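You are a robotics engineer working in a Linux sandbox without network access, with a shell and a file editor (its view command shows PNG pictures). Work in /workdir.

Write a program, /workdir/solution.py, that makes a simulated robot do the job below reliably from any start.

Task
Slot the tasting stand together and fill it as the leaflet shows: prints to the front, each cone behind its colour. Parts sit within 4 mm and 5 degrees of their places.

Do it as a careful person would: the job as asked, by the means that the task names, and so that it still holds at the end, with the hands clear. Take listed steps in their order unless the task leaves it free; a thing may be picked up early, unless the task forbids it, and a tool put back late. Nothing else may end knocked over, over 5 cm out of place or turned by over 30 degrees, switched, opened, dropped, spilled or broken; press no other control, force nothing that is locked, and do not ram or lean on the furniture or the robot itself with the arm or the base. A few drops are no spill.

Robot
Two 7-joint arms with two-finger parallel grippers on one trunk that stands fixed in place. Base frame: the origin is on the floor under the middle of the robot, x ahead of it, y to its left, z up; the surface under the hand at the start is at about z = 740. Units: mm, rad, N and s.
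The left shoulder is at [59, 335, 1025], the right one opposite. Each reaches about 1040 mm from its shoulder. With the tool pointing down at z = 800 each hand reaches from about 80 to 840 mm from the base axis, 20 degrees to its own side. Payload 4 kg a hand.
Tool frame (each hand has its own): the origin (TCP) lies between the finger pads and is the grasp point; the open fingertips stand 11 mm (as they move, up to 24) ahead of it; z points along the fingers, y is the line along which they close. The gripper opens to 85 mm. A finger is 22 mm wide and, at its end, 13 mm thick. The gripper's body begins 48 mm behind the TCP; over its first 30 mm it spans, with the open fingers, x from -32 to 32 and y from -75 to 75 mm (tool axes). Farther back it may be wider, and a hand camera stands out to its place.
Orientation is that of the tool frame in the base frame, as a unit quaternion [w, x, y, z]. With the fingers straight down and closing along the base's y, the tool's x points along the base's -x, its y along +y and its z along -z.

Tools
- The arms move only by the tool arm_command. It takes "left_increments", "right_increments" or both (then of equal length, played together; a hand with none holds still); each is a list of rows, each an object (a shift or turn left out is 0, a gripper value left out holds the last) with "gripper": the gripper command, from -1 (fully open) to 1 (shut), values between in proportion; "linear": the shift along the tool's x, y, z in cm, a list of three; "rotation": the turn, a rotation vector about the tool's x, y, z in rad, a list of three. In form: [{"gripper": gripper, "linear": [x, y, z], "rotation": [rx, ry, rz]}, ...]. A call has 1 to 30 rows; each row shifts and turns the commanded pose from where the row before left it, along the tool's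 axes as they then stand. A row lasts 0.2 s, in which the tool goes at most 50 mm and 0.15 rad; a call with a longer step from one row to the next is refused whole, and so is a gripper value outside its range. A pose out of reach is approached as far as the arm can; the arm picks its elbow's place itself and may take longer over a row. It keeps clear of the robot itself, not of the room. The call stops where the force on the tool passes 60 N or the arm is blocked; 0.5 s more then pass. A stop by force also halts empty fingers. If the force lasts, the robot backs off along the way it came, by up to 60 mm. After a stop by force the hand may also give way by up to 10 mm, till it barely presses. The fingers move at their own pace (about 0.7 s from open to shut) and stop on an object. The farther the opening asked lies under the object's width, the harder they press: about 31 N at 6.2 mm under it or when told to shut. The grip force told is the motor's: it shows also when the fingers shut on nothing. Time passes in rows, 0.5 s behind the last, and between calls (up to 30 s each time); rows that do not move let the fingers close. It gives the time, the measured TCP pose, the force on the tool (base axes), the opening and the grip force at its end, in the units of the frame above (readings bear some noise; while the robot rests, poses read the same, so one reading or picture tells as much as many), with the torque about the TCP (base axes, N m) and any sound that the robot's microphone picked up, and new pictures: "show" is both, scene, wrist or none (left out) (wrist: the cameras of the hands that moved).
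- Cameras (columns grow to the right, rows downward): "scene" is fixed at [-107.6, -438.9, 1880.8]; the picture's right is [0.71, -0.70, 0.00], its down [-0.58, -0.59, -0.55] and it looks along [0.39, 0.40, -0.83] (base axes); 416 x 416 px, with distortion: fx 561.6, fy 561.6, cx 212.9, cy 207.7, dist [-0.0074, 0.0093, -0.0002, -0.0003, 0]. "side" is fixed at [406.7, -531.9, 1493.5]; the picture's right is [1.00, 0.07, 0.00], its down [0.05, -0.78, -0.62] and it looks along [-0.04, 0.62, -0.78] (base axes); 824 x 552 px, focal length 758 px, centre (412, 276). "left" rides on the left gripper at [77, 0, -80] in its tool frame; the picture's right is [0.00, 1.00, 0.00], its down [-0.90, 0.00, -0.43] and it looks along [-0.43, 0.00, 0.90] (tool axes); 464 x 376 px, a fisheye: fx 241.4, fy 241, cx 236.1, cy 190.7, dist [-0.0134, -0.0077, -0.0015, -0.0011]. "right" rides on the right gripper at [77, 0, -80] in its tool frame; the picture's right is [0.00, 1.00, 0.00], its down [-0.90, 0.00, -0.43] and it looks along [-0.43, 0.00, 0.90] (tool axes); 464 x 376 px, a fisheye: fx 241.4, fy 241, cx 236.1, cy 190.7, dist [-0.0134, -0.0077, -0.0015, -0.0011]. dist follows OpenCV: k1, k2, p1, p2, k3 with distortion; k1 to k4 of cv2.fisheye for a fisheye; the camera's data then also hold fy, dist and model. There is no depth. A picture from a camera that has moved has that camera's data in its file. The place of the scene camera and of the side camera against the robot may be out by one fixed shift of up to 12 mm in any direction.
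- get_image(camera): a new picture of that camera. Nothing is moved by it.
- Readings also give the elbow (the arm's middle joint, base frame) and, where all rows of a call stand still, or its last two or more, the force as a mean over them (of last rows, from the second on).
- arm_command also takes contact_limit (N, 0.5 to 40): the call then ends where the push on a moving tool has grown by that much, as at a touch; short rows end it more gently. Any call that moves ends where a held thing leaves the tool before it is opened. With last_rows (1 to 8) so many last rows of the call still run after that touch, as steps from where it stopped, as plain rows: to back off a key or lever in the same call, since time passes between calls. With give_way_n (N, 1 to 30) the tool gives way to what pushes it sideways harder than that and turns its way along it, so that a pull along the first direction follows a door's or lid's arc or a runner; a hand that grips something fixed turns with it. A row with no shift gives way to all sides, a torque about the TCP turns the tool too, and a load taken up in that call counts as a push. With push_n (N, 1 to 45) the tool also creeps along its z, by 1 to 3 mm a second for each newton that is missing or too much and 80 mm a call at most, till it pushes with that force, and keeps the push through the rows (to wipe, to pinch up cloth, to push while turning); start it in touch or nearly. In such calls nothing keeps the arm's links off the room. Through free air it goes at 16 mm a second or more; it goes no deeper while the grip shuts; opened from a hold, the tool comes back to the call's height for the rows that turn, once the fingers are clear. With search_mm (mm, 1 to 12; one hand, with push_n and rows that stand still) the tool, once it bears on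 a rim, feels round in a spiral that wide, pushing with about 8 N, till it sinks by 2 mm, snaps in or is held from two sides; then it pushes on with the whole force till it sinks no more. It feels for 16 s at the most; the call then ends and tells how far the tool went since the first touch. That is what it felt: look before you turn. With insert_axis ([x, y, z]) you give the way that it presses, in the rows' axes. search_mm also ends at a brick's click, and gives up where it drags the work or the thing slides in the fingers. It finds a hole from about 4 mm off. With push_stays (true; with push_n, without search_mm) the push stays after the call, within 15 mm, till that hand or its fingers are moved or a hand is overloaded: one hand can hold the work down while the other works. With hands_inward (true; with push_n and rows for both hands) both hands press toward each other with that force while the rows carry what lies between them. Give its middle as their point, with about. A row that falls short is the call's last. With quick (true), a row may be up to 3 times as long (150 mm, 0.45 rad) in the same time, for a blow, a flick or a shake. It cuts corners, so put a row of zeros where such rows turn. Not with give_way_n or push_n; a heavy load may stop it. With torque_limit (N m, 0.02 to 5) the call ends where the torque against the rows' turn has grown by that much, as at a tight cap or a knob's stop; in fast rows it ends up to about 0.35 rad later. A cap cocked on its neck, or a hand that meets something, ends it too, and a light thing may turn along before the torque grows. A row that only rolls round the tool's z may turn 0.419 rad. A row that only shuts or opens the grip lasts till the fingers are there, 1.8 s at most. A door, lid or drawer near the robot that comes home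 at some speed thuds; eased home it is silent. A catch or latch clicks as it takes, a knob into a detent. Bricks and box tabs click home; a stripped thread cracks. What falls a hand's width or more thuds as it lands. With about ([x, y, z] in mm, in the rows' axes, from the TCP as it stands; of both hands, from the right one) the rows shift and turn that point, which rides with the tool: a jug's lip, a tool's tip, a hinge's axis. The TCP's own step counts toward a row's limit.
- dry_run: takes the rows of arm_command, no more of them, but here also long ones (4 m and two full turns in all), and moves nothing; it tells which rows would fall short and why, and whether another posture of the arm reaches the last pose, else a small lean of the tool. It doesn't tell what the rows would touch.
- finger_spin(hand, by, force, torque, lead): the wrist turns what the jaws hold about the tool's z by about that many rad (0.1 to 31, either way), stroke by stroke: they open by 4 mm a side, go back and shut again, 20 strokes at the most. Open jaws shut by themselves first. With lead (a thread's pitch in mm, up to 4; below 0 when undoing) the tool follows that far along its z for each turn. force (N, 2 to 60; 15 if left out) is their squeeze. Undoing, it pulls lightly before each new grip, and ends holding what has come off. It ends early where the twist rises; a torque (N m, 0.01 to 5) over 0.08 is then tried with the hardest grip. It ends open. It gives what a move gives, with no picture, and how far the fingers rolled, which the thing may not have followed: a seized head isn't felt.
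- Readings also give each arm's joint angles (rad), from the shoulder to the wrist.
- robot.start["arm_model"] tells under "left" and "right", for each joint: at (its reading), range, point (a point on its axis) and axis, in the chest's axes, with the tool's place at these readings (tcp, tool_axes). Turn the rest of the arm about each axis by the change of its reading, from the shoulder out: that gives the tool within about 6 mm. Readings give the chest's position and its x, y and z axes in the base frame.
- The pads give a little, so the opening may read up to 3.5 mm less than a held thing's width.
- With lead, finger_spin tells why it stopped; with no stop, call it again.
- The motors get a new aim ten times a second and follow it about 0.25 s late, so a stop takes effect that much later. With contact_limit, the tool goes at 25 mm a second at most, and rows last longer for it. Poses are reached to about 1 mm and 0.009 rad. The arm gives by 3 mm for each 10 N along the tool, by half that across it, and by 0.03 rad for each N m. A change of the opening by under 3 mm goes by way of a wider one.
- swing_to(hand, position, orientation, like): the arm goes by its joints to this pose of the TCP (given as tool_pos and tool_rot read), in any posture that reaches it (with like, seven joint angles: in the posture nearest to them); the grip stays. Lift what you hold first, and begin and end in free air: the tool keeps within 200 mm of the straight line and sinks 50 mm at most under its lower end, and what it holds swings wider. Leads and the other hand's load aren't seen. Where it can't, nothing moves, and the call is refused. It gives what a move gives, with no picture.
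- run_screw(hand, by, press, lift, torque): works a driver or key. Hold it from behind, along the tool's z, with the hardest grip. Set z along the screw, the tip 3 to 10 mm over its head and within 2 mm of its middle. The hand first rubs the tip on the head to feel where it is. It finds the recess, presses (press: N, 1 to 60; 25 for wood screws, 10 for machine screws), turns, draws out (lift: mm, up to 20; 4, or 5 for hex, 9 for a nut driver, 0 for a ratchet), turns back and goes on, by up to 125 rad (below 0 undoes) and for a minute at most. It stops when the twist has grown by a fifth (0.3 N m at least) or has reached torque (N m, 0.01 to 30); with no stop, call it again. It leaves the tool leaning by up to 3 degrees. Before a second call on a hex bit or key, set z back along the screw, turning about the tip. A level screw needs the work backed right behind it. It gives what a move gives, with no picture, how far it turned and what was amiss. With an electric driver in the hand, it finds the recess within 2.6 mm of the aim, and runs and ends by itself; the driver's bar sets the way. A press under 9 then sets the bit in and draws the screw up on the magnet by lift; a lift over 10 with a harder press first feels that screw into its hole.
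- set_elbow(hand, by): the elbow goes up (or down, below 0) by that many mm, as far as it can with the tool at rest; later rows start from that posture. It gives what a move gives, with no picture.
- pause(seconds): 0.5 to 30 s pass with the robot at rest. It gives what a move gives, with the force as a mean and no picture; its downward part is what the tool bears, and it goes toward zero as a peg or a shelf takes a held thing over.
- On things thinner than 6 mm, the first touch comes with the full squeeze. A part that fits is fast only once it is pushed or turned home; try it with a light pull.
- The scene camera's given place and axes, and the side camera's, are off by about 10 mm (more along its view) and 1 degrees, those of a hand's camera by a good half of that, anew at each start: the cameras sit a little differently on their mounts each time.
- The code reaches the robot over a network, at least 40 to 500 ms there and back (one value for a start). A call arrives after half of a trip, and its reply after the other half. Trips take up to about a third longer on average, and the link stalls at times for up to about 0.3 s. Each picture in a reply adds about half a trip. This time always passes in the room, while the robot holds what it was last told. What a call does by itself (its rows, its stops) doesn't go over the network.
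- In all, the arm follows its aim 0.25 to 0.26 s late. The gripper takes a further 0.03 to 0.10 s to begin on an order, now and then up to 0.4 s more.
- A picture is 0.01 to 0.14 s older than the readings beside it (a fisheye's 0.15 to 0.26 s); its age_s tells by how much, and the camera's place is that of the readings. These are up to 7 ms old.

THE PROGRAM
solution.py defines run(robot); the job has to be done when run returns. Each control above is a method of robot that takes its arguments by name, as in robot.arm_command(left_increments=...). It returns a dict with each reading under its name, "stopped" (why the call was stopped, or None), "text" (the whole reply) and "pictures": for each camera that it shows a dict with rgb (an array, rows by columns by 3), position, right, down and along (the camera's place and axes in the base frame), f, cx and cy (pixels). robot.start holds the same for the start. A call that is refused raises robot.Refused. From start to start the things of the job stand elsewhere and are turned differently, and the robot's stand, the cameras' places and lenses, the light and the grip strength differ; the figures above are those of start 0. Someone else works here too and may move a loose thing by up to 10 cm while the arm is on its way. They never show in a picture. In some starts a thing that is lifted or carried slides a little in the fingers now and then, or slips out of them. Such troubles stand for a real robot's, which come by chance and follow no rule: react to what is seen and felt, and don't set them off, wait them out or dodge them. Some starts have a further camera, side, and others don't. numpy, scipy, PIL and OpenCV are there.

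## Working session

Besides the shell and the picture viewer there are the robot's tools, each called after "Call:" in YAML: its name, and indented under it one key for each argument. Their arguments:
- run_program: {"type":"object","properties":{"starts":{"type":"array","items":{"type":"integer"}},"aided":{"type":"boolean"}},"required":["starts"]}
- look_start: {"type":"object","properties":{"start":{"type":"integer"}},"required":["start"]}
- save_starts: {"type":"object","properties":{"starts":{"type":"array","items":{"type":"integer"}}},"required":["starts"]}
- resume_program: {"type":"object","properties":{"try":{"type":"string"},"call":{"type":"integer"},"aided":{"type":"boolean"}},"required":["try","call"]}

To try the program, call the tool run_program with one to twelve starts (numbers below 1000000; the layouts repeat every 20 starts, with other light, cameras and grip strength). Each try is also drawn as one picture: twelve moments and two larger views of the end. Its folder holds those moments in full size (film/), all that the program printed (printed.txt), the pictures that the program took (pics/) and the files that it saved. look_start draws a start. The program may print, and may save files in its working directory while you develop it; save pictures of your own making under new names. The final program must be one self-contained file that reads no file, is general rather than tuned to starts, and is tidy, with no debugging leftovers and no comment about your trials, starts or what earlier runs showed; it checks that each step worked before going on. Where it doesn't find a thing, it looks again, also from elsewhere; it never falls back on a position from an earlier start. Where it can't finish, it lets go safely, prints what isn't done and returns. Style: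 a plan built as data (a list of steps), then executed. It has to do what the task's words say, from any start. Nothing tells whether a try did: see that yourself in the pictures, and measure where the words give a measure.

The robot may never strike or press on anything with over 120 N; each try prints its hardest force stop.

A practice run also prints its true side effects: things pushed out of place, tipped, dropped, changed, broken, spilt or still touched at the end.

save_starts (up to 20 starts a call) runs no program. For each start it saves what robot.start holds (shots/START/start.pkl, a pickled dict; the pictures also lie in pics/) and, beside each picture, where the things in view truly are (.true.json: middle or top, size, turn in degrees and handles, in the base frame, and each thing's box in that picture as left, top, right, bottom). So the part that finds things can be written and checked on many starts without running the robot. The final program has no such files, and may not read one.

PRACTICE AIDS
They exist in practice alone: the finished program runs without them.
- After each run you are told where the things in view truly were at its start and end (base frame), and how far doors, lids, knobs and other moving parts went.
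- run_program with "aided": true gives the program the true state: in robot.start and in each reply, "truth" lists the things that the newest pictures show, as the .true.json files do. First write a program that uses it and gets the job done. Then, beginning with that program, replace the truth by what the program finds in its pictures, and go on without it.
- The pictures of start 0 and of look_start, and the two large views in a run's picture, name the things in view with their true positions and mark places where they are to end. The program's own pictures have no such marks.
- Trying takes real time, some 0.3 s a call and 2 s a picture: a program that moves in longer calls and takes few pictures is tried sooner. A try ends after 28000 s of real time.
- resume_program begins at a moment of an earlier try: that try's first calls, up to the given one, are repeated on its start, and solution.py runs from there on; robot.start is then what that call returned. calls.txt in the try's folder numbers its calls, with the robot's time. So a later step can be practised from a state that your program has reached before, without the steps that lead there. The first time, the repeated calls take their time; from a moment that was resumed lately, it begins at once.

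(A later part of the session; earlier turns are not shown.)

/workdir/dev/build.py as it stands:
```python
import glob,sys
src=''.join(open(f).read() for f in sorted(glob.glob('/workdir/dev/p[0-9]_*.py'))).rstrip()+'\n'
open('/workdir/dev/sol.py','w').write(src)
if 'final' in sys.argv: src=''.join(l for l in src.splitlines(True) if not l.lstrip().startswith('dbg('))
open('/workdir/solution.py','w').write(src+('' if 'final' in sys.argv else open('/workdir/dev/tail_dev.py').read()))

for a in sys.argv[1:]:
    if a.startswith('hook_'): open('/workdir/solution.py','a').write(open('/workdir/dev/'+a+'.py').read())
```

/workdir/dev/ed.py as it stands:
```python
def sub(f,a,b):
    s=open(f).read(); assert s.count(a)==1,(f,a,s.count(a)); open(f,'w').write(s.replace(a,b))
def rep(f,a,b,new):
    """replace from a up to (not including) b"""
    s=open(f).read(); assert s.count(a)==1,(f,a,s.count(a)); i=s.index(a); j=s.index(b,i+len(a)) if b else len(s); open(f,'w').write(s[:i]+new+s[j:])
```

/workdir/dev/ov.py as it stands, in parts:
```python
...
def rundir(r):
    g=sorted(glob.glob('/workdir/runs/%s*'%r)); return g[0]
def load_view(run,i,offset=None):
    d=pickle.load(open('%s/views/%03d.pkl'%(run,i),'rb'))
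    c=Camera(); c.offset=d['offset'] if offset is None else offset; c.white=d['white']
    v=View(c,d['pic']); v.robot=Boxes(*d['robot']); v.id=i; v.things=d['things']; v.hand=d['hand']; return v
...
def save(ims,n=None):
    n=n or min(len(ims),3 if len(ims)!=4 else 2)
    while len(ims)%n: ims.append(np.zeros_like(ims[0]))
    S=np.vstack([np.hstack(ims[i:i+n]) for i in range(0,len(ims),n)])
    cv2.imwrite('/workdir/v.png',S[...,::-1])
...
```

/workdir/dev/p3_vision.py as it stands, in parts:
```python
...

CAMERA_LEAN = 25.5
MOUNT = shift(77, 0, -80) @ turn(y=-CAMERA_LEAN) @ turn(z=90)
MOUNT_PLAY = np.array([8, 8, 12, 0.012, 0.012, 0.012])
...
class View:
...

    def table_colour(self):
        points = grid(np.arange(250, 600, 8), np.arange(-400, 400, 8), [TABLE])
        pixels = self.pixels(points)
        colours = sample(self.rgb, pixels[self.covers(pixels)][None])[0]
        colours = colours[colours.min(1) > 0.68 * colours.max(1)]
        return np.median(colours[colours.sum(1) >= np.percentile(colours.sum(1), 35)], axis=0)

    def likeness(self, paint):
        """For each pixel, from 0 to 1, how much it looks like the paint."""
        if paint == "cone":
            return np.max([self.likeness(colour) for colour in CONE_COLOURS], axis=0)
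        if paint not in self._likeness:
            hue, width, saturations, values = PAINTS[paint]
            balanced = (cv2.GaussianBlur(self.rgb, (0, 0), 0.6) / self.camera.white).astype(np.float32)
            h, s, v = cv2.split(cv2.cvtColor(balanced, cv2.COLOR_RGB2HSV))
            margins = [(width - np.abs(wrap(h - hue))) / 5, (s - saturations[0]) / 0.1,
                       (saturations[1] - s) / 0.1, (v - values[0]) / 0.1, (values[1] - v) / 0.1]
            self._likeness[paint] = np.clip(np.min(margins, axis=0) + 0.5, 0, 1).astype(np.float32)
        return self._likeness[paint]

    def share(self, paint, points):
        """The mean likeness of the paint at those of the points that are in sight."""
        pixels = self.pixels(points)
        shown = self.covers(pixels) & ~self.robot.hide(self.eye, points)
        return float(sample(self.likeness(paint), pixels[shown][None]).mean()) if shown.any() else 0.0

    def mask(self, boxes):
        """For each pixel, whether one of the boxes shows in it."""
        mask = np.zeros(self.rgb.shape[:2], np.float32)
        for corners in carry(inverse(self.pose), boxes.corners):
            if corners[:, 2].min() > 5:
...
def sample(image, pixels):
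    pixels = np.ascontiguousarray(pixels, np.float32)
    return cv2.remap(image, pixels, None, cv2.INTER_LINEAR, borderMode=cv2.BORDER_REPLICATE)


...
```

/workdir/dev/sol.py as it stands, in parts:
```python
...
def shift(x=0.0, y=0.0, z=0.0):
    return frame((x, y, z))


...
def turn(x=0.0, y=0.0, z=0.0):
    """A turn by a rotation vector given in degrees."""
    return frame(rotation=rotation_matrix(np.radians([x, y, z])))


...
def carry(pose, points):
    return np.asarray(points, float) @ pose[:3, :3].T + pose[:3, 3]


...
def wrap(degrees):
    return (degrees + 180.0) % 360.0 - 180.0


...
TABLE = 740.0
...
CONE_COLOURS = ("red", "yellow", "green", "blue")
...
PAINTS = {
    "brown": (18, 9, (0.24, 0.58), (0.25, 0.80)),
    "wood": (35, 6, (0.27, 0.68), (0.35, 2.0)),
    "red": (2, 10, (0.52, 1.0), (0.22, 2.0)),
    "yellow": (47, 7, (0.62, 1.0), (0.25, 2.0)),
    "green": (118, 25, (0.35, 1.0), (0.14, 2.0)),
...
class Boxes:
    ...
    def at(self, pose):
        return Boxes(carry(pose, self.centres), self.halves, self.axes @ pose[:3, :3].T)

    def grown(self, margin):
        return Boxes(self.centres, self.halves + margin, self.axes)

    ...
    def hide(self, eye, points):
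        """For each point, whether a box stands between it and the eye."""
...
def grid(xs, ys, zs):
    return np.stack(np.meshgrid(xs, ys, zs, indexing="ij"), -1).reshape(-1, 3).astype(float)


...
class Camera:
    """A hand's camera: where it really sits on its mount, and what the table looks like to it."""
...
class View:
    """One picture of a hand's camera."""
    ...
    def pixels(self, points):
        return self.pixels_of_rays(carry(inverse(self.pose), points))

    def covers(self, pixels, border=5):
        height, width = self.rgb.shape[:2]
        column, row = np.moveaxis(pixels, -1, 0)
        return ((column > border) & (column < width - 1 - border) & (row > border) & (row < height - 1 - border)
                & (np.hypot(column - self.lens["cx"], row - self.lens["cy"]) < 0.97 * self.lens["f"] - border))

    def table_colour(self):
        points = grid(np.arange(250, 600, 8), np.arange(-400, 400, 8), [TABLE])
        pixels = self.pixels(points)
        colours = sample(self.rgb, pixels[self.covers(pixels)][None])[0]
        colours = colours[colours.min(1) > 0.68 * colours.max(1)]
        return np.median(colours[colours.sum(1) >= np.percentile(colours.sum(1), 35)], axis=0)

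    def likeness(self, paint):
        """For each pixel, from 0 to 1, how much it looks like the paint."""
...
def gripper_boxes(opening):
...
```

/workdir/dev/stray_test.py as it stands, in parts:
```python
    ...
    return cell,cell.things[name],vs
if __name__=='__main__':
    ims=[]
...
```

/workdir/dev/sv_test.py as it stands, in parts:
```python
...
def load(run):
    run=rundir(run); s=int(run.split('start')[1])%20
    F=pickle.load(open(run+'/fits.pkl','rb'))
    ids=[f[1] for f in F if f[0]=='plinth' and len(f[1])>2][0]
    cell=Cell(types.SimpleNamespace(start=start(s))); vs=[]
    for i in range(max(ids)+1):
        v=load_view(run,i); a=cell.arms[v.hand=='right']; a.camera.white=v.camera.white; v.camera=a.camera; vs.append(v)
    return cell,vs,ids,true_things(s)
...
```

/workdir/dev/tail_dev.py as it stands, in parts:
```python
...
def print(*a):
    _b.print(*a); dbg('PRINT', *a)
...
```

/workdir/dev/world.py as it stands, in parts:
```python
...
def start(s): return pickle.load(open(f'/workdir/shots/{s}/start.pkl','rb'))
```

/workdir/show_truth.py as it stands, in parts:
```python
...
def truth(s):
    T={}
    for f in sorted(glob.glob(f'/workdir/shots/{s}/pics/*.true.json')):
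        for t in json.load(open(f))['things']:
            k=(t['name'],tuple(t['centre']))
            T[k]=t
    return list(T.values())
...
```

View /workdir/v.png

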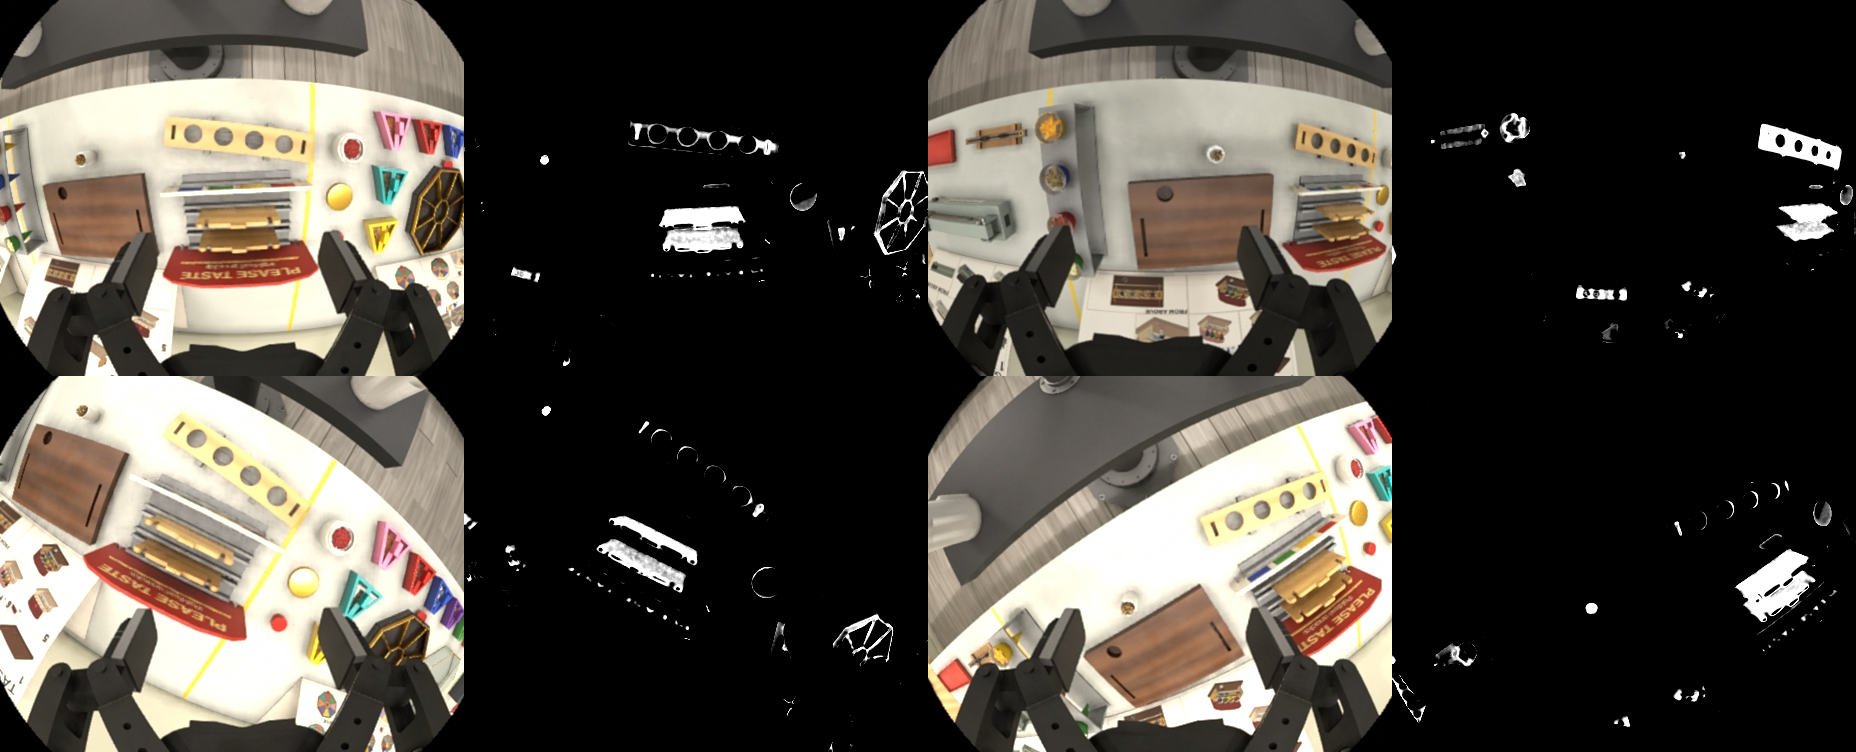

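Call:
save_starts:
  starts: [1000,1001,1002,1003,1004,1005,1006,1007,1008,1009,1010,1011,1012,1013,1014,1015,1016,1017,1018,1019]

```text
shots/1000: start.pkl, pics/000_scene.true.json, pics/000_right.true.json, pics/000_left.true.json, pics/000_side.true.json
shots/1001: start.pkl, pics/000_scene.true.json, pics/000_right.true.json, pics/000_left.true.json, pics/000_side.true.json
shots/1002: start.pkl, pics/000_scene.true.json, pics/000_right.true.json, pics/000_left.true.json, pics/000_side.true.json
shots/1003: start.pkl, pics/000_scene.true.json, pics/000_right.true.json, pics/000_left.true.json, pics/000_side.true.json
shots/1004: start.pkl, pics/000_scene.true.json, pics/000_right.true.json, pics/000_left.true.json, pics/000_side.true.json
shots/1005: start.pkl, pics/000_scene.true.json, pics/000_right.true.json, pics/000_left.true.json, pics/000_side.true.json
shots/1006: start.pkl, pics/000_scene.true.json, pics/000_right.true.json, pics/000_left.true.json, pics/000_side.true.json
shots/1007: start.pkl, pics/000_scene.true.json, pics/000_right.true.json, pics/000_left.true.json, pics/000_side.true.json
shots/1008: start.pkl, pics/000_scene.true.json, pics/000_right.true.json, pics/000_left.true.json, pics/000_side.true.json
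shots/1009: start.pkl, pics/000_scene.true.json, pics/000_right.true.json, pics/000_left.true.json, pics/000_side.true.json
shots/1010: start.pkl, pics/000_scene.true.json, pics/000_right.true.json, pics/000_left.true.json, pics/000_side.true.json
shots/1011: start.pkl, pics/000_scene.true.json, pics/000_right.true.json, pics/000_left.true.json, pics/000_side.true.json
shots/1012: start.pkl, pics/000_scene.true.json, pics/000_right.true.json, pics/000_left.true.json, pics/000_side.true.json
shots/1013: start.pkl, pics/000_scene.true.json, pics/000_right.true.json, pics/000_left.true.json, pics/000_side.true.json
shots/1014: start.pkl, pics/000_scene.true.json, pics/000_right.true.json, pics/000_left.true.json, pics/000_side.true.json
shots/1015: start.pkl, pics/000_scene.true.json, pics/000_right.true.json, pics/000_left.true.json, pics/000_side.true.json
shots/1016: start.pkl, pics/000_scene.true.json, pics/000_right.true.json, pics/000_left.true.json, pics/000_side.true.json
shots/1017: start.pkl, pics/000_scene.true.json, pics/000_right.true.json, pics/000_left.true.json, pics/000_side.true.json
shots/1018: start.pkl, pics/000_scene.true.json, pics/000_right.true.json, pics/000_left.true.json, pics/000_side.true.json
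shots/1019: start.pkl, pics/000_scene.true.json, pics/000_right.true.json, pics/000_left.true.json, pics/000_side.true.json
```

```bash
ls /workdir/shots | tr '\n' ' '; ls /workdir/shots/1000 /workdir/shots/1000/pics; cat /workdir/shots/1000/pics/*left*.true.json | head -c 900; cat /workdir/dev/col_test.py; df -h /workdir | tail -1
```

```text
0 1 10 1000 1001 1002 1003 1004 1005 1006 1007 1008 1009 1010 1011 1012 1013 1014 1015 1016 1017 1018 1019 11 12 13 14 15 16 17 18 19 2 3 4 5 6 7 8 9 /workdir/shots/1000:
pics
start.pkl

/workdir/shots/1000/pics:
000_left.json
000_left.png
000_left.true.json
000_right.json
000_right.png
000_right.true.json
000_scene.json
000_scene.png
000_scene.true.json
000_side.json
000_side.png
000_side.true.json
{"time_s": 0.0, "things": [{"name": "stand plinth", "centre": [402.0, -9.0, 752.0], "size": [270.0, 177.0, 24.0], "yaw": -92.0, "tilt": 0, "foot_top_z": [740.0, 764.0], "box": [58, 62, 211, 175]}, {"name": "side board", "centre": [446.0, 304.0, 795.0], "size": [132.0, 6.0, 99.0], "yaw": -75.0, "tilt": 0, "foot_top_z": [746.0, 845.0], "box": [274, 134, 362, 172]}, {"name": "side board", "centre": [487.0, 315.0, 795.0], "size": [132.0, 6.0, 99.0], "yaw": -75.0, "tilt": 0, "foot_top_z": [746.0, 845.0], "box": [278, 157, 363, 196]}, {"name": "label rail", "centre": [406.0, 293.0, 771.0], "size": [262.0, 6.0, 50.0], "yaw": -75.0, "tilt": 0, "foot_top_z": [746.0, 796.0], "box": [231, 100, 383, 153]}, {"name": "sign board", "centre": [528.0, 326.0, 813.0], "size": [262.0, 6.0, 134.0], "yaw": -75.0, "tilt": 0, "foot_top_z": [746.0, 880.0], "box": [248, 167, 399, 237]}, {"name": "cone shelf", "cefrom geo import *
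sys.path.insert(0,'/workdir'); from show_truth import truth
out={}
for s in range(20):
    st=pickle.load(open(f'/workdir/shots/{s}/start.pkl','rb'));T={t['name']:shift(*t['centre'])@turn(z=t['yaw']) for t in truth(s)}
    for h in('left','right'):
        p=st['pictures'][h];Cm=ortho(camT(p));im=p['rgb'].astype(np.float32)
        def col(P):
            q=proj(p,Cm,P);ok=(q[:,0]>20)&(q[:,0]<444)&(q[:,1]>10)&(q[:,1]<235)
            if ok.mean()<.6: return None
            return np.median(im[q[ok,1].round().astype(int),q[ok,0].round().astype(int)],0)
        a,b=np.meshgrid(np.linspace(-1,1,15),np.linspace(-1,1,15));a=a.ravel();b=b.ravel()
        px=im[40:235,60:400].reshape(-1,3);sat=1-px.min(1)/(px.max(1)+1);px=px[sat<.25];px=px[px.sum(1)>np.percentile(px.sum(1),40)];w=np.median(px,0)
        out.setdefault('white',[]).append(w)
        F={'plinth':carry(T['stand plinth'],np.c_[a*90,b*60,a*0+12]),'shelf':carry(T['cone shelf'],np.c_[a*120,np.sign(b+.01)*19,a*0+3]),'sign':carry(T['sign board'],np.c_[a*100,a*0,b*25+30]),'side':carry(T['side board'],np.c_[a*40,a*0,b*8+30])}
        for k,P in F.items():
            c=col(P)
            if c is not None: out.setdefault(k,[]).append(c/w)
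for k,v in out.items():
    v=np.array(v,np.float32)
    if k=='white': print(k,v.min(0),v.max(0),(v[:,0]/v[:,2]).min(),(v[:,0]/v[:,2]).max()); continue
    hsv=cv2.cvtColor(v[None],cv2.COLOR_RGB2HSV)[0];hsv[:,0]=wrap(hsv[:,0]);print(k,len(v),np.percentile(hsv,[0,10,50,90,100],axis=0).T.round(2).tolist())
for i,pts in((25,dict(yellow=(112,182),blue=(190,186),red=(280,186),green=(352,185),ytip=(128,150),btip=(196,152),rtip=(272,152),gtip=(337,153),carrier=(235,190),tape=(420,196),tray=(167,275))),(12,dict(lb=(155,118),lg=(213,115),ly=(276,116),lr=(335,119),railface=(246,116),railtop=(246,129),side=(245,170),sidetop=(200,200),rack=(240,92),gold=(388,163),text=(200,233))),(29,dict(pot=(232,175),pick=(232,205),table=(300,190)))):
    im=S5[i]['pic']['rgb'].astype(np.float32);w=np.array([190,184,176.]) if i!=12 else np.median(im[20:60,200:300].reshape(-1,3),0)
    print(w,{k:cv2.cvtColor((im[y-1:y+2,x-1:x+2].mean((0,1))/w).astype(np.float32)[None,None],cv2.COLOR_RGB2HSV)[0,0].astype(float).round(2).tolist() for k,(x,y) in pts.items()})
/dev/vda        252G  8.4G   73G  11% /
```

Call:
save_starts:
  starts: [1020,1021,1022,1023,1024,1025,1026,1027,1028,1029,1030,1031,1032,1033,1034,1035,1036,1037,1038,1039]

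```text
shots/1020: start.pkl, pics/000_scene.true.json, pics/000_right.true.json, pics/000_left.true.json, pics/000_side.true.json
shots/1021: start.pkl, pics/000_scene.true.json, pics/000_right.true.json, pics/000_left.true.json, pics/000_side.true.json
shots/1022: start.pkl, pics/000_scene.true.json, pics/000_right.true.json, pics/000_left.true.json, pics/000_side.true.json
shots/1023: start.pkl, pics/000_scene.true.json, pics/000_right.true.json, pics/000_left.true.json, pics/000_side.true.json
shots/1024: start.pkl, pics/000_scene.true.json, pics/000_right.true.json, pics/000_left.true.json, pics/000_side.true.json
shots/1025: start.pkl, pics/000_scene.true.json, pics/000_right.true.json, pics/000_left.true.json, pics/000_side.true.json
shots/1026: start.pkl, pics/000_scene.true.json, pics/000_right.true.json, pics/000_left.true.json, pics/000_side.true.json
shots/1027: start.pkl, pics/000_scene.true.json, pics/000_right.true.json, pics/000_left.true.json, pics/000_side.true.json
shots/1028: start.pkl, pics/000_scene.true.json, pics/000_right.true.json, pics/000_left.true.json, pics/000_side.true.json
shots/1029: start.pkl, pics/000_scene.true.json, pics/000_right.true.json, pics/000_left.true.json, pics/000_side.true.json
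shots/1030: start.pkl, pics/000_scene.true.json, pics/000_right.true.json, pics/000_left.true.json, pics/000_side.true.json
shots/1031: start.pkl, pics/000_scene.true.json, pics/000_right.true.json, pics/000_left.true.json, pics/000_side.true.json
shots/1032: start.pkl, pics/000_scene.true.json, pics/000_right.true.json, pics/000_left.true.json, pics/000_side.true.json
shots/1033: start.pkl, pics/000_scene.true.json, pics/000_right.true.json, pics/000_left.true.json, pics/000_side.true.json
shots/1034: start.pkl, pics/000_scene.true.json, pics/000_right.true.json, pics/000_left.true.json, pics/000_side.true.json
shots/1035: start.pkl, pics/000_scene.true.json, pics/000_right.true.json, pics/000_left.true.json, pics/000_side.true.json
shots/1036: start.pkl, pics/000_scene.true.json, pics/000_right.true.json, pics/000_left.true.json, pics/000_side.true.json
shots/1037: start.pkl, pics/000_scene.true.json, pics/000_right.true.json, pics/000_left.true.json, pics/000_side.true.json
shots/1038: start.pkl, pics/000_scene.true.json, pics/000_right.true.json, pics/000_left.true.json, pics/000_side.true.json
shots/1039: start.pkl, pics/000_scene.true.json, pics/000_right.true.json, pics/000_left.true.json, pics/000_side.true.json
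```

Call:
save_starts:
  starts: [1040,1041,1042,1043,1044,1045,1046,1047,1048,1049,1050,1051,1052,1053,1054,1055,1056,1057,1058,1059]

```text
shots/1040: start.pkl, pics/000_scene.true.json, pics/000_right.true.json, pics/000_left.true.json, pics/000_side.true.json
shots/1041: start.pkl, pics/000_scene.true.json, pics/000_right.true.json, pics/000_left.true.json, pics/000_side.true.json
shots/1042: start.pkl, pics/000_scene.true.json, pics/000_right.true.json, pics/000_left.true.json, pics/000_side.true.json
shots/1043: start.pkl, pics/000_scene.true.json, pics/000_right.true.json, pics/000_left.true.json, pics/000_side.true.json
shots/1044: start.pkl, pics/000_scene.true.json, pics/000_right.true.json, pics/000_left.true.json, pics/000_side.true.json
shots/1045: start.pkl, pics/000_scene.true.json, pics/000_right.true.json, pics/000_left.true.json, pics/000_side.true.json
shots/1046: start.pkl, pics/000_scene.true.json, pics/000_right.true.json, pics/000_left.true.json, pics/000_side.true.json
shots/1047: start.pkl, pics/000_scene.true.json, pics/000_right.true.json, pics/000_left.true.json, pics/000_side.true.json
shots/1048: start.pkl, pics/000_scene.true.json, pics/000_right.true.json, pics/000_left.true.json, pics/000_side.true.json
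shots/1049: start.pkl, pics/000_scene.true.json, pics/000_right.true.json, pics/000_left.true.json, pics/000_side.true.json
shots/1050: start.pkl, pics/000_scene.true.json, pics/000_right.true.json, pics/000_left.true.json, pics/000_side.true.json
shots/1051: start.pkl, pics/000_scene.true.json, pics/000_right.true.json, pics/000_left.true.json, pics/000_side.true.json
shots/1052: start.pkl, pics/000_scene.true.json, pics/000_right.true.json, pics/000_left.true.json, pics/000_side.true.json
shots/1053: start.pkl, pics/000_scene.true.json, pics/000_right.true.json, pics/000_left.true.json, pics/000_side.true.json
shots/1054: start.pkl, pics/000_scene.true.json, pics/000_right.true.json, pics/000_left.true.json, pics/000_side.true.json
shots/1055: start.pkl, pics/000_scene.true.json, pics/000_right.true.json, pics/000_left.true.json, pics/000_side.true.json
shots/1056: start.pkl, pics/000_scene.true.json, pics/000_right.true.json, pics/000_left.true.json, pics/000_side.true.json
shots/1057: start.pkl, pics/000_scene.true.json, pics/000_right.true.json, pics/000_left.true.json, pics/000_side.true.json
shots/1058: start.pkl, pics/000_scene.true.json, pics/000_right.true.json, pics/000_left.true.json, pics/000_side.true.json
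shots/1059: start.pkl, pics/000_scene.true.json, pics/000_right.true.json, pics/000_left.true.json, pics/000_side.true.json
```

Call:
save_starts:
  starts: [1060,1061,1062,1063,1064,1065,1066,1067,1068,1069,1070,1071,1072,1073,1074,1075,1076,1077,1078,1079]

```text
shots/1060: start.pkl, pics/000_scene.true.json, pics/000_right.true.json, pics/000_left.true.json, pics/000_side.true.json
shots/1061: start.pkl, pics/000_scene.true.json, pics/000_right.true.json, pics/000_left.true.json, pics/000_side.true.json
shots/1062: start.pkl, pics/000_scene.true.json, pics/000_right.true.json, pics/000_left.true.json, pics/000_side.true.json
shots/1063: start.pkl, pics/000_scene.true.json, pics/000_right.true.json, pics/000_left.true.json, pics/000_side.true.json
shots/1064: start.pkl, pics/000_scene.true.json, pics/000_right.true.json, pics/000_left.true.json, pics/000_side.true.json
shots/1065: start.pkl, pics/000_scene.true.json, pics/000_right.true.json, pics/000_left.true.json, pics/000_side.true.json
shots/1066: start.pkl, pics/000_scene.true.json, pics/000_right.true.json, pics/000_left.true.json, pics/000_side.true.json
shots/1067: start.pkl, pics/000_scene.true.json, pics/000_right.true.json, pics/000_left.true.json, pics/000_side.true.json
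shots/1068: start.pkl, pics/000_scene.true.json, pics/000_right.true.json, pics/000_left.true.json, pics/000_side.true.json
shots/1069: start.pkl, pics/000_scene.true.json, pics/000_right.true.json, pics/000_left.true.json, pics/000_side.true.json
shots/1070: start.pkl, pics/000_scene.true.json, pics/000_right.true.json, pics/000_left.true.json, pics/000_side.true.json
shots/1071: start.pkl, pics/000_scene.true.json, pics/000_right.true.json, pics/000_left.true.json, pics/000_side.true.json
shots/1072: start.pkl, pics/000_scene.true.json, pics/000_right.true.json, pics/000_left.true.json, pics/000_side.true.json
shots/1073: start.pkl, pics/000_scene.true.json, pics/000_right.true.json, pics/000_left.true.json, pics/000_side.true.json
shots/1074: start.pkl, pics/000_scene.true.json, pics/000_right.true.json, pics/000_left.true.json, pics/000_side.true.json
shots/1075: start.pkl, pics/000_scene.true.json, pics/000_right.true.json, pics/000_left.true.json, pics/000_side.true.json
shots/1076: start.pkl, pics/000_scene.true.json, pics/000_right.true.json, pics/000_left.true.json, pics/000_side.true.json
shots/1077: start.pkl, pics/000_scene.true.json, pics/000_right.true.json, pics/000_left.true.json, pics/000_side.true.json
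shots/1078: start.pkl, pics/000_scene.true.json, pics/000_right.true.json, pics/000_left.true.json, pics/000_side.true.json
shots/1079: start.pkl, pics/000_scene.true.json, pics/000_right.true.json, pics/000_left.true.json, pics/000_side.true.json
```

Call:
save_starts:
  starts: [1080,1081,1082,1083,1084,1085,1086,1087,1088,1089,1090,1091,1092,1093,1094,1095,1096,1097,1098,1099]

```text
shots/1080: start.pkl, pics/000_scene.true.json, pics/000_right.true.json, pics/000_left.true.json, pics/000_side.true.json
shots/1081: start.pkl, pics/000_scene.true.json, pics/000_right.true.json, pics/000_left.true.json, pics/000_side.true.json
shots/1082: start.pkl, pics/000_scene.true.json, pics/000_right.true.json, pics/000_left.true.json, pics/000_side.true.json
shots/1083: start.pkl, pics/000_scene.true.json, pics/000_right.true.json, pics/000_left.true.json, pics/000_side.true.json
shots/1084: start.pkl, pics/000_scene.true.json, pics/000_right.true.json, pics/000_left.true.json, pics/000_side.true.json
shots/1085: start.pkl, pics/000_scene.true.json, pics/000_right.true.json, pics/000_left.true.json, pics/000_side.true.json
shots/1086: start.pkl, pics/000_scene.true.json, pics/000_right.true.json, pics/000_left.true.json, pics/000_side.true.json
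shots/1087: start.pkl, pics/000_scene.true.json, pics/000_right.true.json, pics/000_left.true.json, pics/000_side.true.json
shots/1088: start.pkl, pics/000_scene.true.json, pics/000_right.true.json, pics/000_left.true.json, pics/000_side.true.json
shots/1089: start.pkl, pics/000_scene.true.json, pics/000_right.true.json, pics/000_left.true.json, pics/000_side.true.json
shots/1090: start.pkl, pics/000_scene.true.json, pics/000_right.true.json, pics/000_left.true.json, pics/000_side.true.json
shots/1091: start.pkl, pics/000_scene.true.json, pics/000_right.true.json, pics/000_left.true.json, pics/000_side.true.json
shots/1092: start.pkl, pics/000_scene.true.json, pics/000_right.true.json, pics/000_left.true.json, pics/000_side.true.json
shots/1093: start.pkl, pics/000_scene.true.json, pics/000_right.true.json, pics/000_left.true.json, pics/000_side.true.json
shots/1094: start.pkl, pics/000_scene.true.json, pics/000_right.true.json, pics/000_left.true.json, pics/000_side.true.json
shots/1095: start.pkl, pics/000_scene.true.json, pics/000_right.true.json, pics/000_left.true.json, pics/000_side.true.json
shots/1096: start.pkl, pics/000_scene.true.json, pics/000_right.true.json, pics/000_left.true.json, pics/000_side.true.json
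shots/1097: start.pkl, pics/000_scene.true.json, pics/000_right.true.json, pics/000_left.true.json, pics/000_side.true.json
shots/1098: start.pkl, pics/000_scene.true.json, pics/000_right.true.json, pics/000_left.true.json, pics/000_side.true.json
shots/1099: start.pkl, pics/000_scene.true.json, pics/000_right.true.json, pics/000_left.true.json, pics/000_side.true.json
```

Call:
save_starts:
  starts: [1100,1101,1102,1103,1104,1105,1106,1107,1108,1109,1110,1111,1112,1113,1114,1115,1116,1117,1118,1119]

```text
shots/1100: start.pkl, pics/000_scene.true.json, pics/000_right.true.json, pics/000_left.true.json, pics/000_side.true.json
shots/1101: start.pkl, pics/000_scene.true.json, pics/000_right.true.json, pics/000_left.true.json, pics/000_side.true.json
shots/1102: start.pkl, pics/000_scene.true.json, pics/000_right.true.json, pics/000_left.true.json, pics/000_side.true.json
shots/1103: start.pkl, pics/000_scene.true.json, pics/000_right.true.json, pics/000_left.true.json, pics/000_side.true.json
shots/1104: start.pkl, pics/000_scene.true.json, pics/000_right.true.json, pics/000_left.true.json, pics/000_side.true.json
shots/1105: start.pkl, pics/000_scene.true.json, pics/000_right.true.json, pics/000_left.true.json, pics/000_side.true.json
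shots/1106: start.pkl, pics/000_scene.true.json, pics/000_right.true.json, pics/000_left.true.json, pics/000_side.true.json
shots/1107: start.pkl, pics/000_scene.true.json, pics/000_right.true.json, pics/000_left.true.json, pics/000_side.true.json
shots/1108: start.pkl, pics/000_scene.true.json, pics/000_right.true.json, pics/000_left.true.json, pics/000_side.true.json
shots/1109: start.pkl, pics/000_scene.true.json, pics/000_right.true.json, pics/000_left.true.json, pics/000_side.true.json
shots/1110: start.pkl, pics/000_scene.true.json, pics/000_right.true.json, pics/000_left.true.json, pics/000_side.true.json
shots/1111: start.pkl, pics/000_scene.true.json, pics/000_right.true.json, pics/000_left.true.json, pics/000_side.true.json
shots/1112: start.pkl, pics/000_scene.true.json, pics/000_right.true.json, pics/000_left.true.json, pics/000_side.true.json
shots/1113: start.pkl, pics/000_scene.true.json, pics/000_right.true.json, pics/000_left.true.json, pics/000_side.true.json
shots/1114: start.pkl, pics/000_scene.true.json, pics/000_right.true.json, pics/000_left.true.json, pics/000_side.true.json
shots/1115: start.pkl, pics/000_scene.true.json, pics/000_right.true.json, pics/000_left.true.json, pics/000_side.true.json
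shots/1116: start.pkl, pics/000_scene.true.json, pics/000_right.true.json, pics/000_left.true.json, pics/000_side.true.json
shots/1117: start.pkl, pics/000_scene.true.json, pics/000_right.true.json, pics/000_left.true.json, pics/000_side.true.json
shots/1118: start.pkl, pics/000_scene.true.json, pics/000_right.true.json, pics/000_left.true.json, pics/000_side.true.json
shots/1119: start.pkl, pics/000_scene.true.json, pics/000_right.true.json, pics/000_left.true.json, pics/000_side.true.json
```

Call:
save_starts:
  starts: [1120,1121,1122,1123,1124,1125,1126,1127,1128,1129,1130,1131,1132,1133,1134,1135,1136,1137,1138,1139]

```text
shots/1120: start.pkl, pics/000_scene.true.json, pics/000_right.true.json, pics/000_left.true.json, pics/000_side.true.json
shots/1121: start.pkl, pics/000_scene.true.json, pics/000_right.true.json, pics/000_left.true.json, pics/000_side.true.json
shots/1122: start.pkl, pics/000_scene.true.json, pics/000_right.true.json, pics/000_left.true.json, pics/000_side.true.json
shots/1123: start.pkl, pics/000_scene.true.json, pics/000_right.true.json, pics/000_left.true.json, pics/000_side.true.json
shots/1124: start.pkl, pics/000_scene.true.json, pics/000_right.true.json, pics/000_left.true.json, pics/000_side.true.json
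shots/1125: start.pkl, pics/000_scene.true.json, pics/000_right.true.json, pics/000_left.true.json, pics/000_side.true.json
shots/1126: start.pkl, pics/000_scene.true.json, pics/000_right.true.json, pics/000_left.true.json, pics/000_side.true.json
shots/1127: start.pkl, pics/000_scene.true.json, pics/000_right.true.json, pics/000_left.true.json, pics/000_side.true.json
shots/1128: start.pkl, pics/000_scene.true.json, pics/000_right.true.json, pics/000_left.true.json, pics/000_side.true.json
shots/1129: start.pkl, pics/000_scene.true.json, pics/000_right.true.json, pics/000_left.true.json, pics/000_side.true.json
shots/1130: start.pkl, pics/000_scene.true.json, pics/000_right.true.json, pics/000_left.true.json, pics/000_side.true.json
shots/1131: start.pkl, pics/000_scene.true.json, pics/000_right.true.json, pics/000_left.true.json, pics/000_side.true.json
shots/1132: start.pkl, pics/000_scene.true.json, pics/000_right.true.json, pics/000_left.true.json, pics/000_side.true.json
shots/1133: start.pkl, pics/000_scene.true.json, pics/000_right.true.json, pics/000_left.true.json, pics/000_side.true.json
shots/1134: start.pkl, pics/000_scene.true.json, pics/000_right.true.json, pics/000_left.true.json, pics/000_side.true.json
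shots/1135: start.pkl, pics/000_scene.true.json, pics/000_right.true.json, pics/000_left.true.json, pics/000_side.true.json
shots/1136: start.pkl, pics/000_scene.true.json, pics/000_right.true.json, pics/000_left.true.json, pics/000_side.true.json
shots/1137: start.pkl, pics/000_scene.true.json, pics/000_right.true.json, pics/000_left.true.json, pics/000_side.true.json
shots/1138: start.pkl, pics/000_scene.true.json, pics/000_right.true.json, pics/000_left.true.json, pics/000_side.true.json
shots/1139: start.pkl, pics/000_scene.true.json, pics/000_right.true.json, pics/000_left.true.json, pics/000_side.true.json
```

```bash
cd /workdir/dev; export OMP_NUM_THREADS=1; cat > shots.py <<'EOF'
from stray_test import *
import json,os
def shot(s):
    st=pickle.load(open(f'/workdir/shots/{s}/start.pkl','rb')); T={}
    for f in glob.glob(f'/workdir/shots/{s}/pics/*.true.json'):
        for t in json.load(open(f))['things']: T[t['name']]=shift(*t['centre'])@turn(z=t.get('yaw',0))
    vs={}
    for h in('left','right'):
        c=Camera(); v=View(c,st['pictures'][h]); c.white=v.table_colour(); v.robot=gripper_boxes(85).at(v.tool); v.id=s; vs[h]=v
    return vs,T
ALL=sorted(int(os.path.basename(d)) for d in glob.glob('/workdir/shots/*'))
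def seen(v,P,least=.6):
    px=v.pixels(P); ok=v.covers(px)&~v.robot.grown(8).hide(v.eye,P)
    return px[ok] if ok.mean()>=least else None
def patches(T):
    out={}
    if 'stand plinth' in T: out['plinth']=('brown',carry(T['stand plinth'],grid(np.arange(-90,91,15),np.arange(-40,61,20),[12])))
    if 'cone shelf' in T: out['shelf']=('wood',carry(T['cone shelf'],grid([-104,-53,0,53,104],[-12,-6,0,6,12],[3])))
    if 'sign board' in T: out['sign']=('red',carry(T['sign board'],grid(np.arange(-80,81,10),[0],[54,57])))
    if 'side board' in T: out['side']=('wood',carry(T['side board'],grid(np.arange(-30,31,5),[0],[25,30])))
    return out
if __name__=='__main__':
    rows=[];H={}
    for s in ALL:
        vs,T=shot(s)
        for h,v in vs.items():
            g=v.rgb.mean(2)[60:230,80:380]; hf=g-cv2.GaussianBlur(g,(0,0),1.0); grain=np.median(np.abs(hf[(g<250)]))*1.48
            gb=cv2.GaussianBlur(g,(0,0),0.5); gr=np.hypot(cv2.Sobel(gb,cv2.CV_32F,1,0),cv2.Sobel(gb,cv2.CV_32F,0,1)); g2=cv2.GaussianBlur(g,(0,0),2.0); gr2=np.hypot(cv2.Sobel(g2,cv2.CV_32F,1,0),cv2.Sobel(g2,cv2.CV_32F,0,1))
            sharp=np.percentile(gr,99)/np.percentile(gr2,99)
            w=v.camera.white; rows.append((s,h,*w,(v.rgb[60:230,80:380].max(2)>251).mean(),grain/w.mean()*100,sharp))
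            hsv=cv2.cvtColor((cv2.GaussianBlur(v.rgb,(0,0),0.6)/w).astype(np.float32),cv2.COLOR_RGB2HSV); hsv[...,0]=wrap(hsv[...,0])
            for k,(paint,P) in patches(T).items():
                px=seen(v,P)
                if px is not None:
                    q=px.round().astype(int); c=np.median(hsv[q[:,1],q[:,0]],0); like=np.median(v.likeness(paint)[q[:,1],q[:,0]])
                    H.setdefault(k,[]).append((s,h,*c,like))
    pickle.dump((rows,H),open('/tmp/shots.pkl','wb'))
    R=np.array([r[2:] for r in rows]); R=np.c_[R,R[:,0]/R[:,2],R[:,1]**2/R[:,0]/R[:,2]]
    for j,n in enumerate('R G B clipped grain sharp R/B GG/RB'.split()):
        o=np.argsort(R[:,j]); print(n,np.percentile(R[:,j],[0,2,10,50,90,98,100]),'lo',[(rows[i][0],rows[i][1][0]) for i in o[:3]],'hi',[(rows[i][0],rows[i][1][0]) for i in o[::-1][:5]])
    for k,l in H.items():
        A=np.array([r[2:] for r in l]); print(k,len(l),np.percentile(A,[0,2,10,50,90,98,100],axis=0).T.round(2).tolist())
        print('    poor:',[(r[0],r[1][0],np.round(r[2:],2).tolist()) for r in sorted(l,key=lambda r:r[5])[:6] if r[5]<0.8],sum(r[5]<0.8 for r in l))
EOF
python3 shots.py | sed -E 's/([0-9]\.[0-9]{2})[0-9]+/\1/g'
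```

```text
R [125.13 138.46 152.77 177.21 202.95 230.64 254.39] lo [(1087, 'r'), (1047, 'r'), (1136, 'r')] hi [(1059, 'l'), (1124, 'l'), (1109, 'r'), (1077, 'l'), (1113, 'l')]
G [119.48 138.54 151.41 173.75 199.56 226.02 254.44] lo [(1047, 'r'), (1087, 'r'), (1136, 'r')] hi [(1124, 'l'), (1059, 'l'), (1077, 'l'), (1109, 'r'), (16, 'l')]
B [110.79 126.64 142.05 164.44 190.33 215.45 254.34] lo [(1047, 'r'), (1057, 'l'), (1080, 'r')] hi [(1124, 'l'), (1077, 'l'), (1059, 'l'), (7, 'l'), (1109, 'r')]
clipped [0.   0.   0.   0.   0.01 0.09 0.44] lo [(17, 'r'), (1002, 'l'), (1001, 'r')] hi [(1124, 'l'), (1059, 'l'), (1109, 'r'), (1077, 'l'), (7, 'l')]
grain [0.44 0.48 0.53 0.63 0.81 0.91 1.09] lo [(1070, 'r'), (1113, 'r'), (13, 'r')] hi [(16, 'l'), (1035, 'l'), (1092, 'l'), (1077, 'l'), (0, 'l')]
sharp [1.51 1.58 1.74 1.98 2.28 2.39 2.53] lo [(1127, 'r'), (1118, 'r'), (1040, 'r')] hi [(1114, 'l'), (1097, 'l'), (1113, 'l'), (1130, 'l'), (1088, 'l')]
R/B [0.93 0.95 0.98 1.07 1.16 1.24 1.33] lo [(1040, 'l'), (3, 'r'), (1024, 'r')] hi [(1008, 'r'), (11, 'r'), (1114, 'r'), (1115, 'r'), (1017, 'l')]
GG/RB [0.98 1.   1.01 1.04 1.07 1.1  1.14] lo [(1124, 'r'), (1121, 'l'), (7, 'l')] hi [(1008, 'r'), (16, 'l'), (1089, 'r'), (1033, 'r'), (1119, 'l')]
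plinth 310 [[15.67, 16.76, 17.88, 19.07, 20.08, 20.74, 21.34], [0.28, 0.3, 0.32, 0.36, 0.4, 0.42, 0.43], [0.5, 0.53, 0.56, 0.59, 0.64, 0.68, 0.71], [0.78, 1.0, 1.0, 1.0, 1.0, 1.0, 1.0]]
    poor: [(1042, 'r', [15.67, 0.28, 0.69, 0.77])] 1
sign 96 [[-2.28, 0.92, 2.54, 4.84, 11.67, 20.67, 21.21], [0.11, 0.38, 0.51, 0.67, 0.75, 0.77, 0.8], [0.62, 0.62, 0.7, 0.81, 1.0, 1.06, 1.08], [0.0, 0.0, 0.0, 1.0, 1.0, 1.0, 1.0]]
    poor: [(0, 'l', [21.12, 0.61, 0.81, 0.0]), (15, 'l', [20.62, 0.47, 0.93, 0.0]), (1017, 'l', [17.45, 0.57, 0.81, 0.0]), (1042, 'l', [0.98, 0.43, 1.05, 0.0]), (1050, 'l', [17.45, 0.51, 0.76, 0.0]), (1065, 'l', [21.20, 0.60, 0.79, 0.0])] 20
side 177 [[-118.21, 20.63, 30.15, 32.26, 33.59, 34.06, 35.98], [0.02, 0.18, 0.39, 0.5, 0.57, 0.59, 0.6], [0.44, 0.55, 0.61, 0.75, 1.06, 1.15, 1.21], [0.0, 0.0, 0.73, 1.0, 1.0, 1.0, 1.0]]
    poor: [(2, 'l', [-118.20, 0.05, 0.55, 0.0]), (1037, 'l', [29.97, 0.20, 0.66, 0.0]), (1042, 'l', [20.14, 0.43, 0.56, 0.0]), (1050, 'l', [21.05, 0.15, 0.43, 0.0]), (1070, 'r', [-50.38, 0.01, 0.62, 0.0]), (1115, 'l', [18.51, 0.07, 0.64, 0.0])] 27
shelf 136 [[31.98, 33.27, 33.79, 34.65, 36.27, 38.1, 58.68], [0.23, 0.29, 0.37, 0.41, 0.43, 0.45, 0.46], [0.65, 0.73, 1.02, 1.16, 1.25, 1.32, 1.36], [0.0, 0.43, 1.0, 1.0, 1.0, 1.0, 1.0]]
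    poor: [(1059, 'l', [50.77, 0.31, 1.0, 0.0]), (1124, 'l', [58.68, 0.27, 1.0, 0.0]), (16, 'l', [32.36, 0.23, 0.99, 0.07]), (1103, 'r', [35.68, 0.28, 0.64, 0.57]), (1043, 'r', [36.70, 0.31, 0.77, 0.62]), (1076, 'l', [31.97, 0.28, 0.66, 0.67])] 7
```

```bash
cd /workdir/dev; export OMP_NUM_THREADS=1; cat > t10.py <<'EOF'
from shots import *
ims=[]
for spec in sys.argv[1:]:
    s,h=int(spec[:-1]),{'l':'left','r':'right'}[spec[-1]]
    v=shot(s)[0][h]; im=np.clip(v.rgb,0,255).astype(np.uint8).copy(); cv2.putText(im,spec,(5,20),0,0.7,(255,0,255),2); ims.append(im)
save(ims,4)
EOF
python3 t10.py 1124l 1059l 1109r 1077l 1047r 1008r 1042l 1103r
```

```text
(no output)
```

View /workdir/v.png

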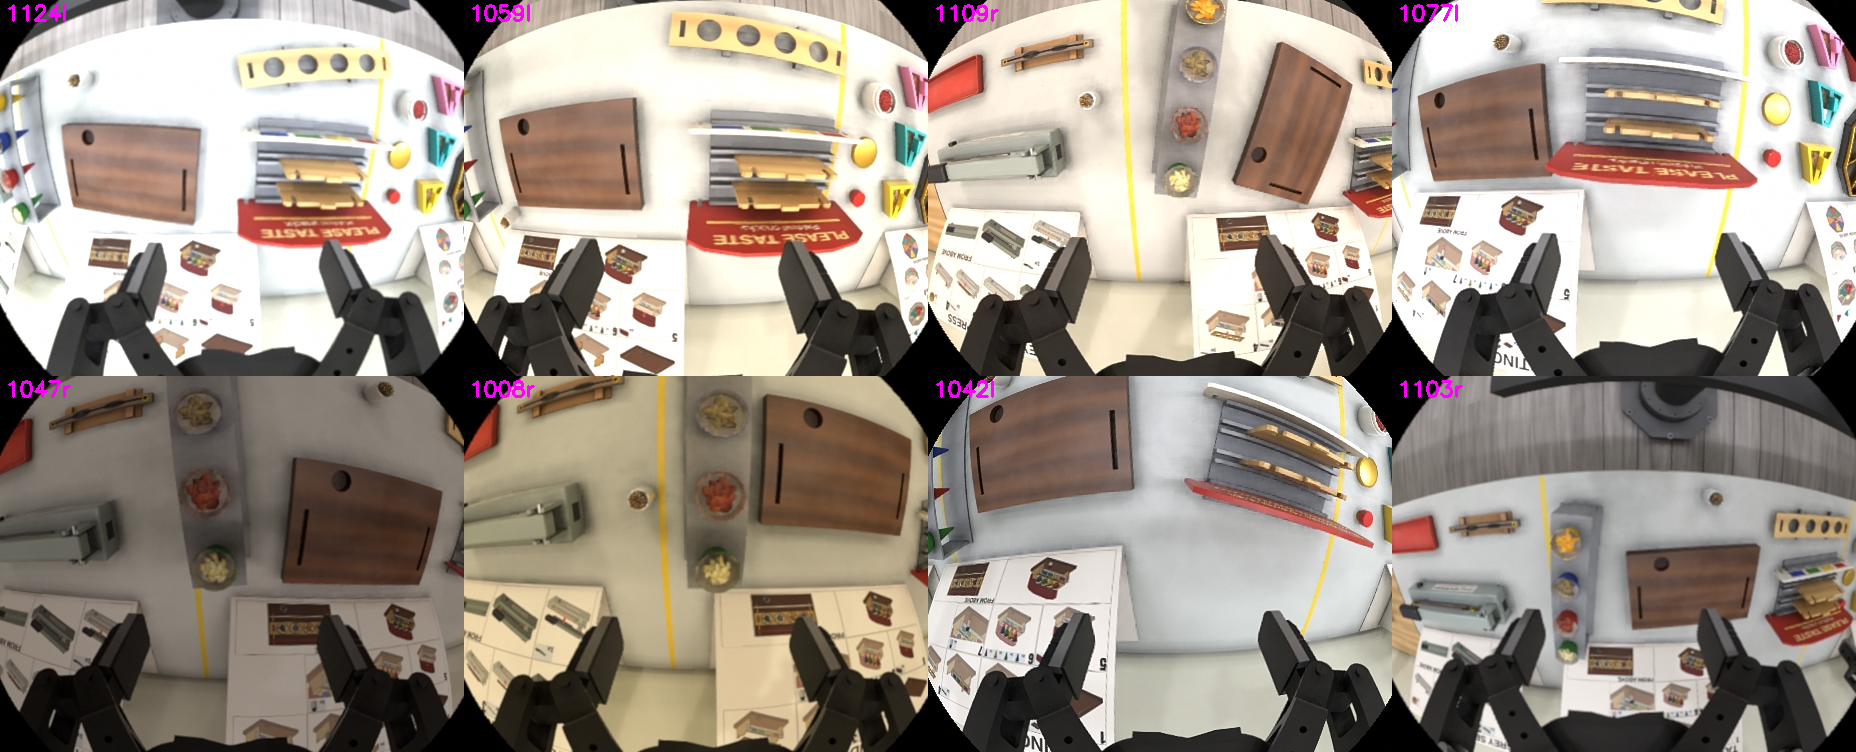

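```bash
cd /workdir/dev; export OMP_NUM_THREADS=1; python3 - <<'EOF'
from ed import *
rep('p3_vision.py','    def table_colour(self):','    def share(self','''    def table_colour(self):
        """The brightness of the bare table, in the tint that it shows where it isn't burnt out."""
        points = grid(np.arange(250, 600, 8), np.arange(-400, 400, 8), [TABLE])
        pixels = self.pixels(points)
        colours = sample(self.rgb, pixels[self.covers(pixels)][None])[0]
        colours = colours[colours.min(1) > 0.68 * colours.max(1)]
        levels = colours.max(1)
        usable = (levels < BURNT) & (levels >= np.percentile(levels[levels < BURNT], 35))
        return np.percentile(levels, 67) * np.median(colours[usable] / levels[usable, None], axis=0)

    @cached_property
    def colours(self):
        """Hue, saturation and brightness as shown, and as they may really be where red or green is burnt out."""
        rgb = cv2.GaussianBlur(self.rgb, (0, 0), 0.6)
        burnt = np.clip((rgb - BURNT) / 5, 0, 1)
        return [cv2.split(cv2.cvtColor(np.float32(rgb * (1 + burnt * excess) / self.camera.white), cv2.COLOR_RGB2HSV))
                for excess in ((0, 0, 0), (0.14, 0.01, 0), (0.32, 0.08, 0))]

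    def likeness(self, paint):
        """For each pixel, from 0 to 1, how much it looks like the paint."""
        if paint == "cone":
            return np.max([self.likeness(colour) for colour in CONE_COLOURS], axis=0)
        if paint not in self._likeness:
            hue, width, saturations, values = PAINTS[paint]
            margins = [[(width - np.abs(wrap(h - hue))) / 5, (s - saturations[0]) / 0.1, (saturations[1] - s) / 0.1,
                        (v - values[0]) / 0.1, (values[1] - v) / 0.1] for h, s, v in self.colours]
            self._likeness[paint] = np.clip(np.min(margins, axis=1).max(0) + 0.5, 0, 1).astype(np.float32)
        return self._likeness[paint]

''')
sub('p3_vision.py','''CAMERA_LEAN = 25.5
''','''BURNT = 246.0
CAMERA_LEAN = 25.5
''')
EOF
python3 build.py; cp /tmp/shots.pkl /tmp/shots0.pkl; python3 shots.py | sed -E 's/([0-9]\.[0-9]{2})[0-9]+/\1/g' | grep -A1 -E "^(plinth|shelf)"; python3 - <<'EOF'
import pickle,numpy as np
np.set_printoptions(suppress=True,precision=3)
a,b=(pickle.load(open(f,'rb'))[0] for f in('/tmp/shots0.pkl','/tmp/shots.pkl'))
A,B=(np.array([r[2:5] for r in x]) for x in(a,b)); q=B/A
print(np.percentile(q,[0,2,50,98,100],axis=0)); t=q[:,0]/q[:,2]; print(np.percentile(t,[0,2,50,98,100]))
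for i in np.argsort(-A[:,0])[:4]: print(a[i][:2],A[i],B[i])
EOF
cat > t11.py <<'EOF'
from shots import *
ims=[];vs=[]
for spec in sys.argv[2:]:
    if ':' in spec:
        r,i=spec.split(':'); v=load_view(rundir(r),int(i)); v0=load_view(rundir(r),0); v1=load_view(rundir(r),1); v.camera.white=(v0 if v0.hand==v.hand else v1).table_colour()
    else: v=shot(int(spec[:-1]))[0][{'l':'left','r':'right'}[spec[-1]]]
    P=sys.argv[1].split(','); L=np.stack([v.likeness(p) for p in P],-1)
    ims+=[np.clip(v.rgb,0,255).astype(np.uint8),(L*255).astype(np.uint8)]
save(ims,4)
EOF
python3 t11.py wood,yellow,picks 1124l 1059l 030_start72:12 030_start72:15
```

```text
plinth 310 [[16.28, 17.15, 18.11, 19.21, 20.18, 20.73, 22.0], [0.29, 0.31, 0.33, 0.36, 0.4, 0.41, 0.43], [0.5, 0.53, 0.56, 0.6, 0.65, 0.69, 0.73], [0.83, 1.0, 1.0, 1.0, 1.0, 1.0, 1.0]]
    poor: [] 0
--
shelf 136 [[32.97, 33.29, 33.89, 34.62, 36.18, 39.94, 58.23], [0.29, 0.29, 0.37, 0.41, 0.44, 0.45, 0.47], [0.65, 0.73, 1.03, 1.16, 1.26, 1.33, 1.36], [0.55, 0.67, 1.0, 1.0, 1.0, 1.0, 1.0]]
    poor: [(16, 'l', [40.77, 0.28, 0.97, 0.55]), (1043, 'r', [36.88, 0.31, 0.77, 0.62]), (1076, 'l', [32.97, 0.28, 0.66, 0.67]), (1103, 'r', [35.20, 0.28, 0.64, 0.68])] 4
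[[0.964 0.967 0.974]
 [0.99  0.993 0.995]
 [0.998 0.999 1.001]
 [1.001 1.005 1.013]
 [1.026 1.013 1.104]]
[0.929 0.981 0.997 1.002 1.027]
(1124, 'left') [254.391 254.443 254.344] [245.196 245.95  254.767]
(1059, 'left') [254.391 253.131 235.452] [254.48  245.867 229.406]
(1109, 'right') [247.53  235.641 218.711] [247.126 235.047 218.388]
(1077, 'left') [239.408 238.132 235.779] [238.433 237.533 238.658]
```

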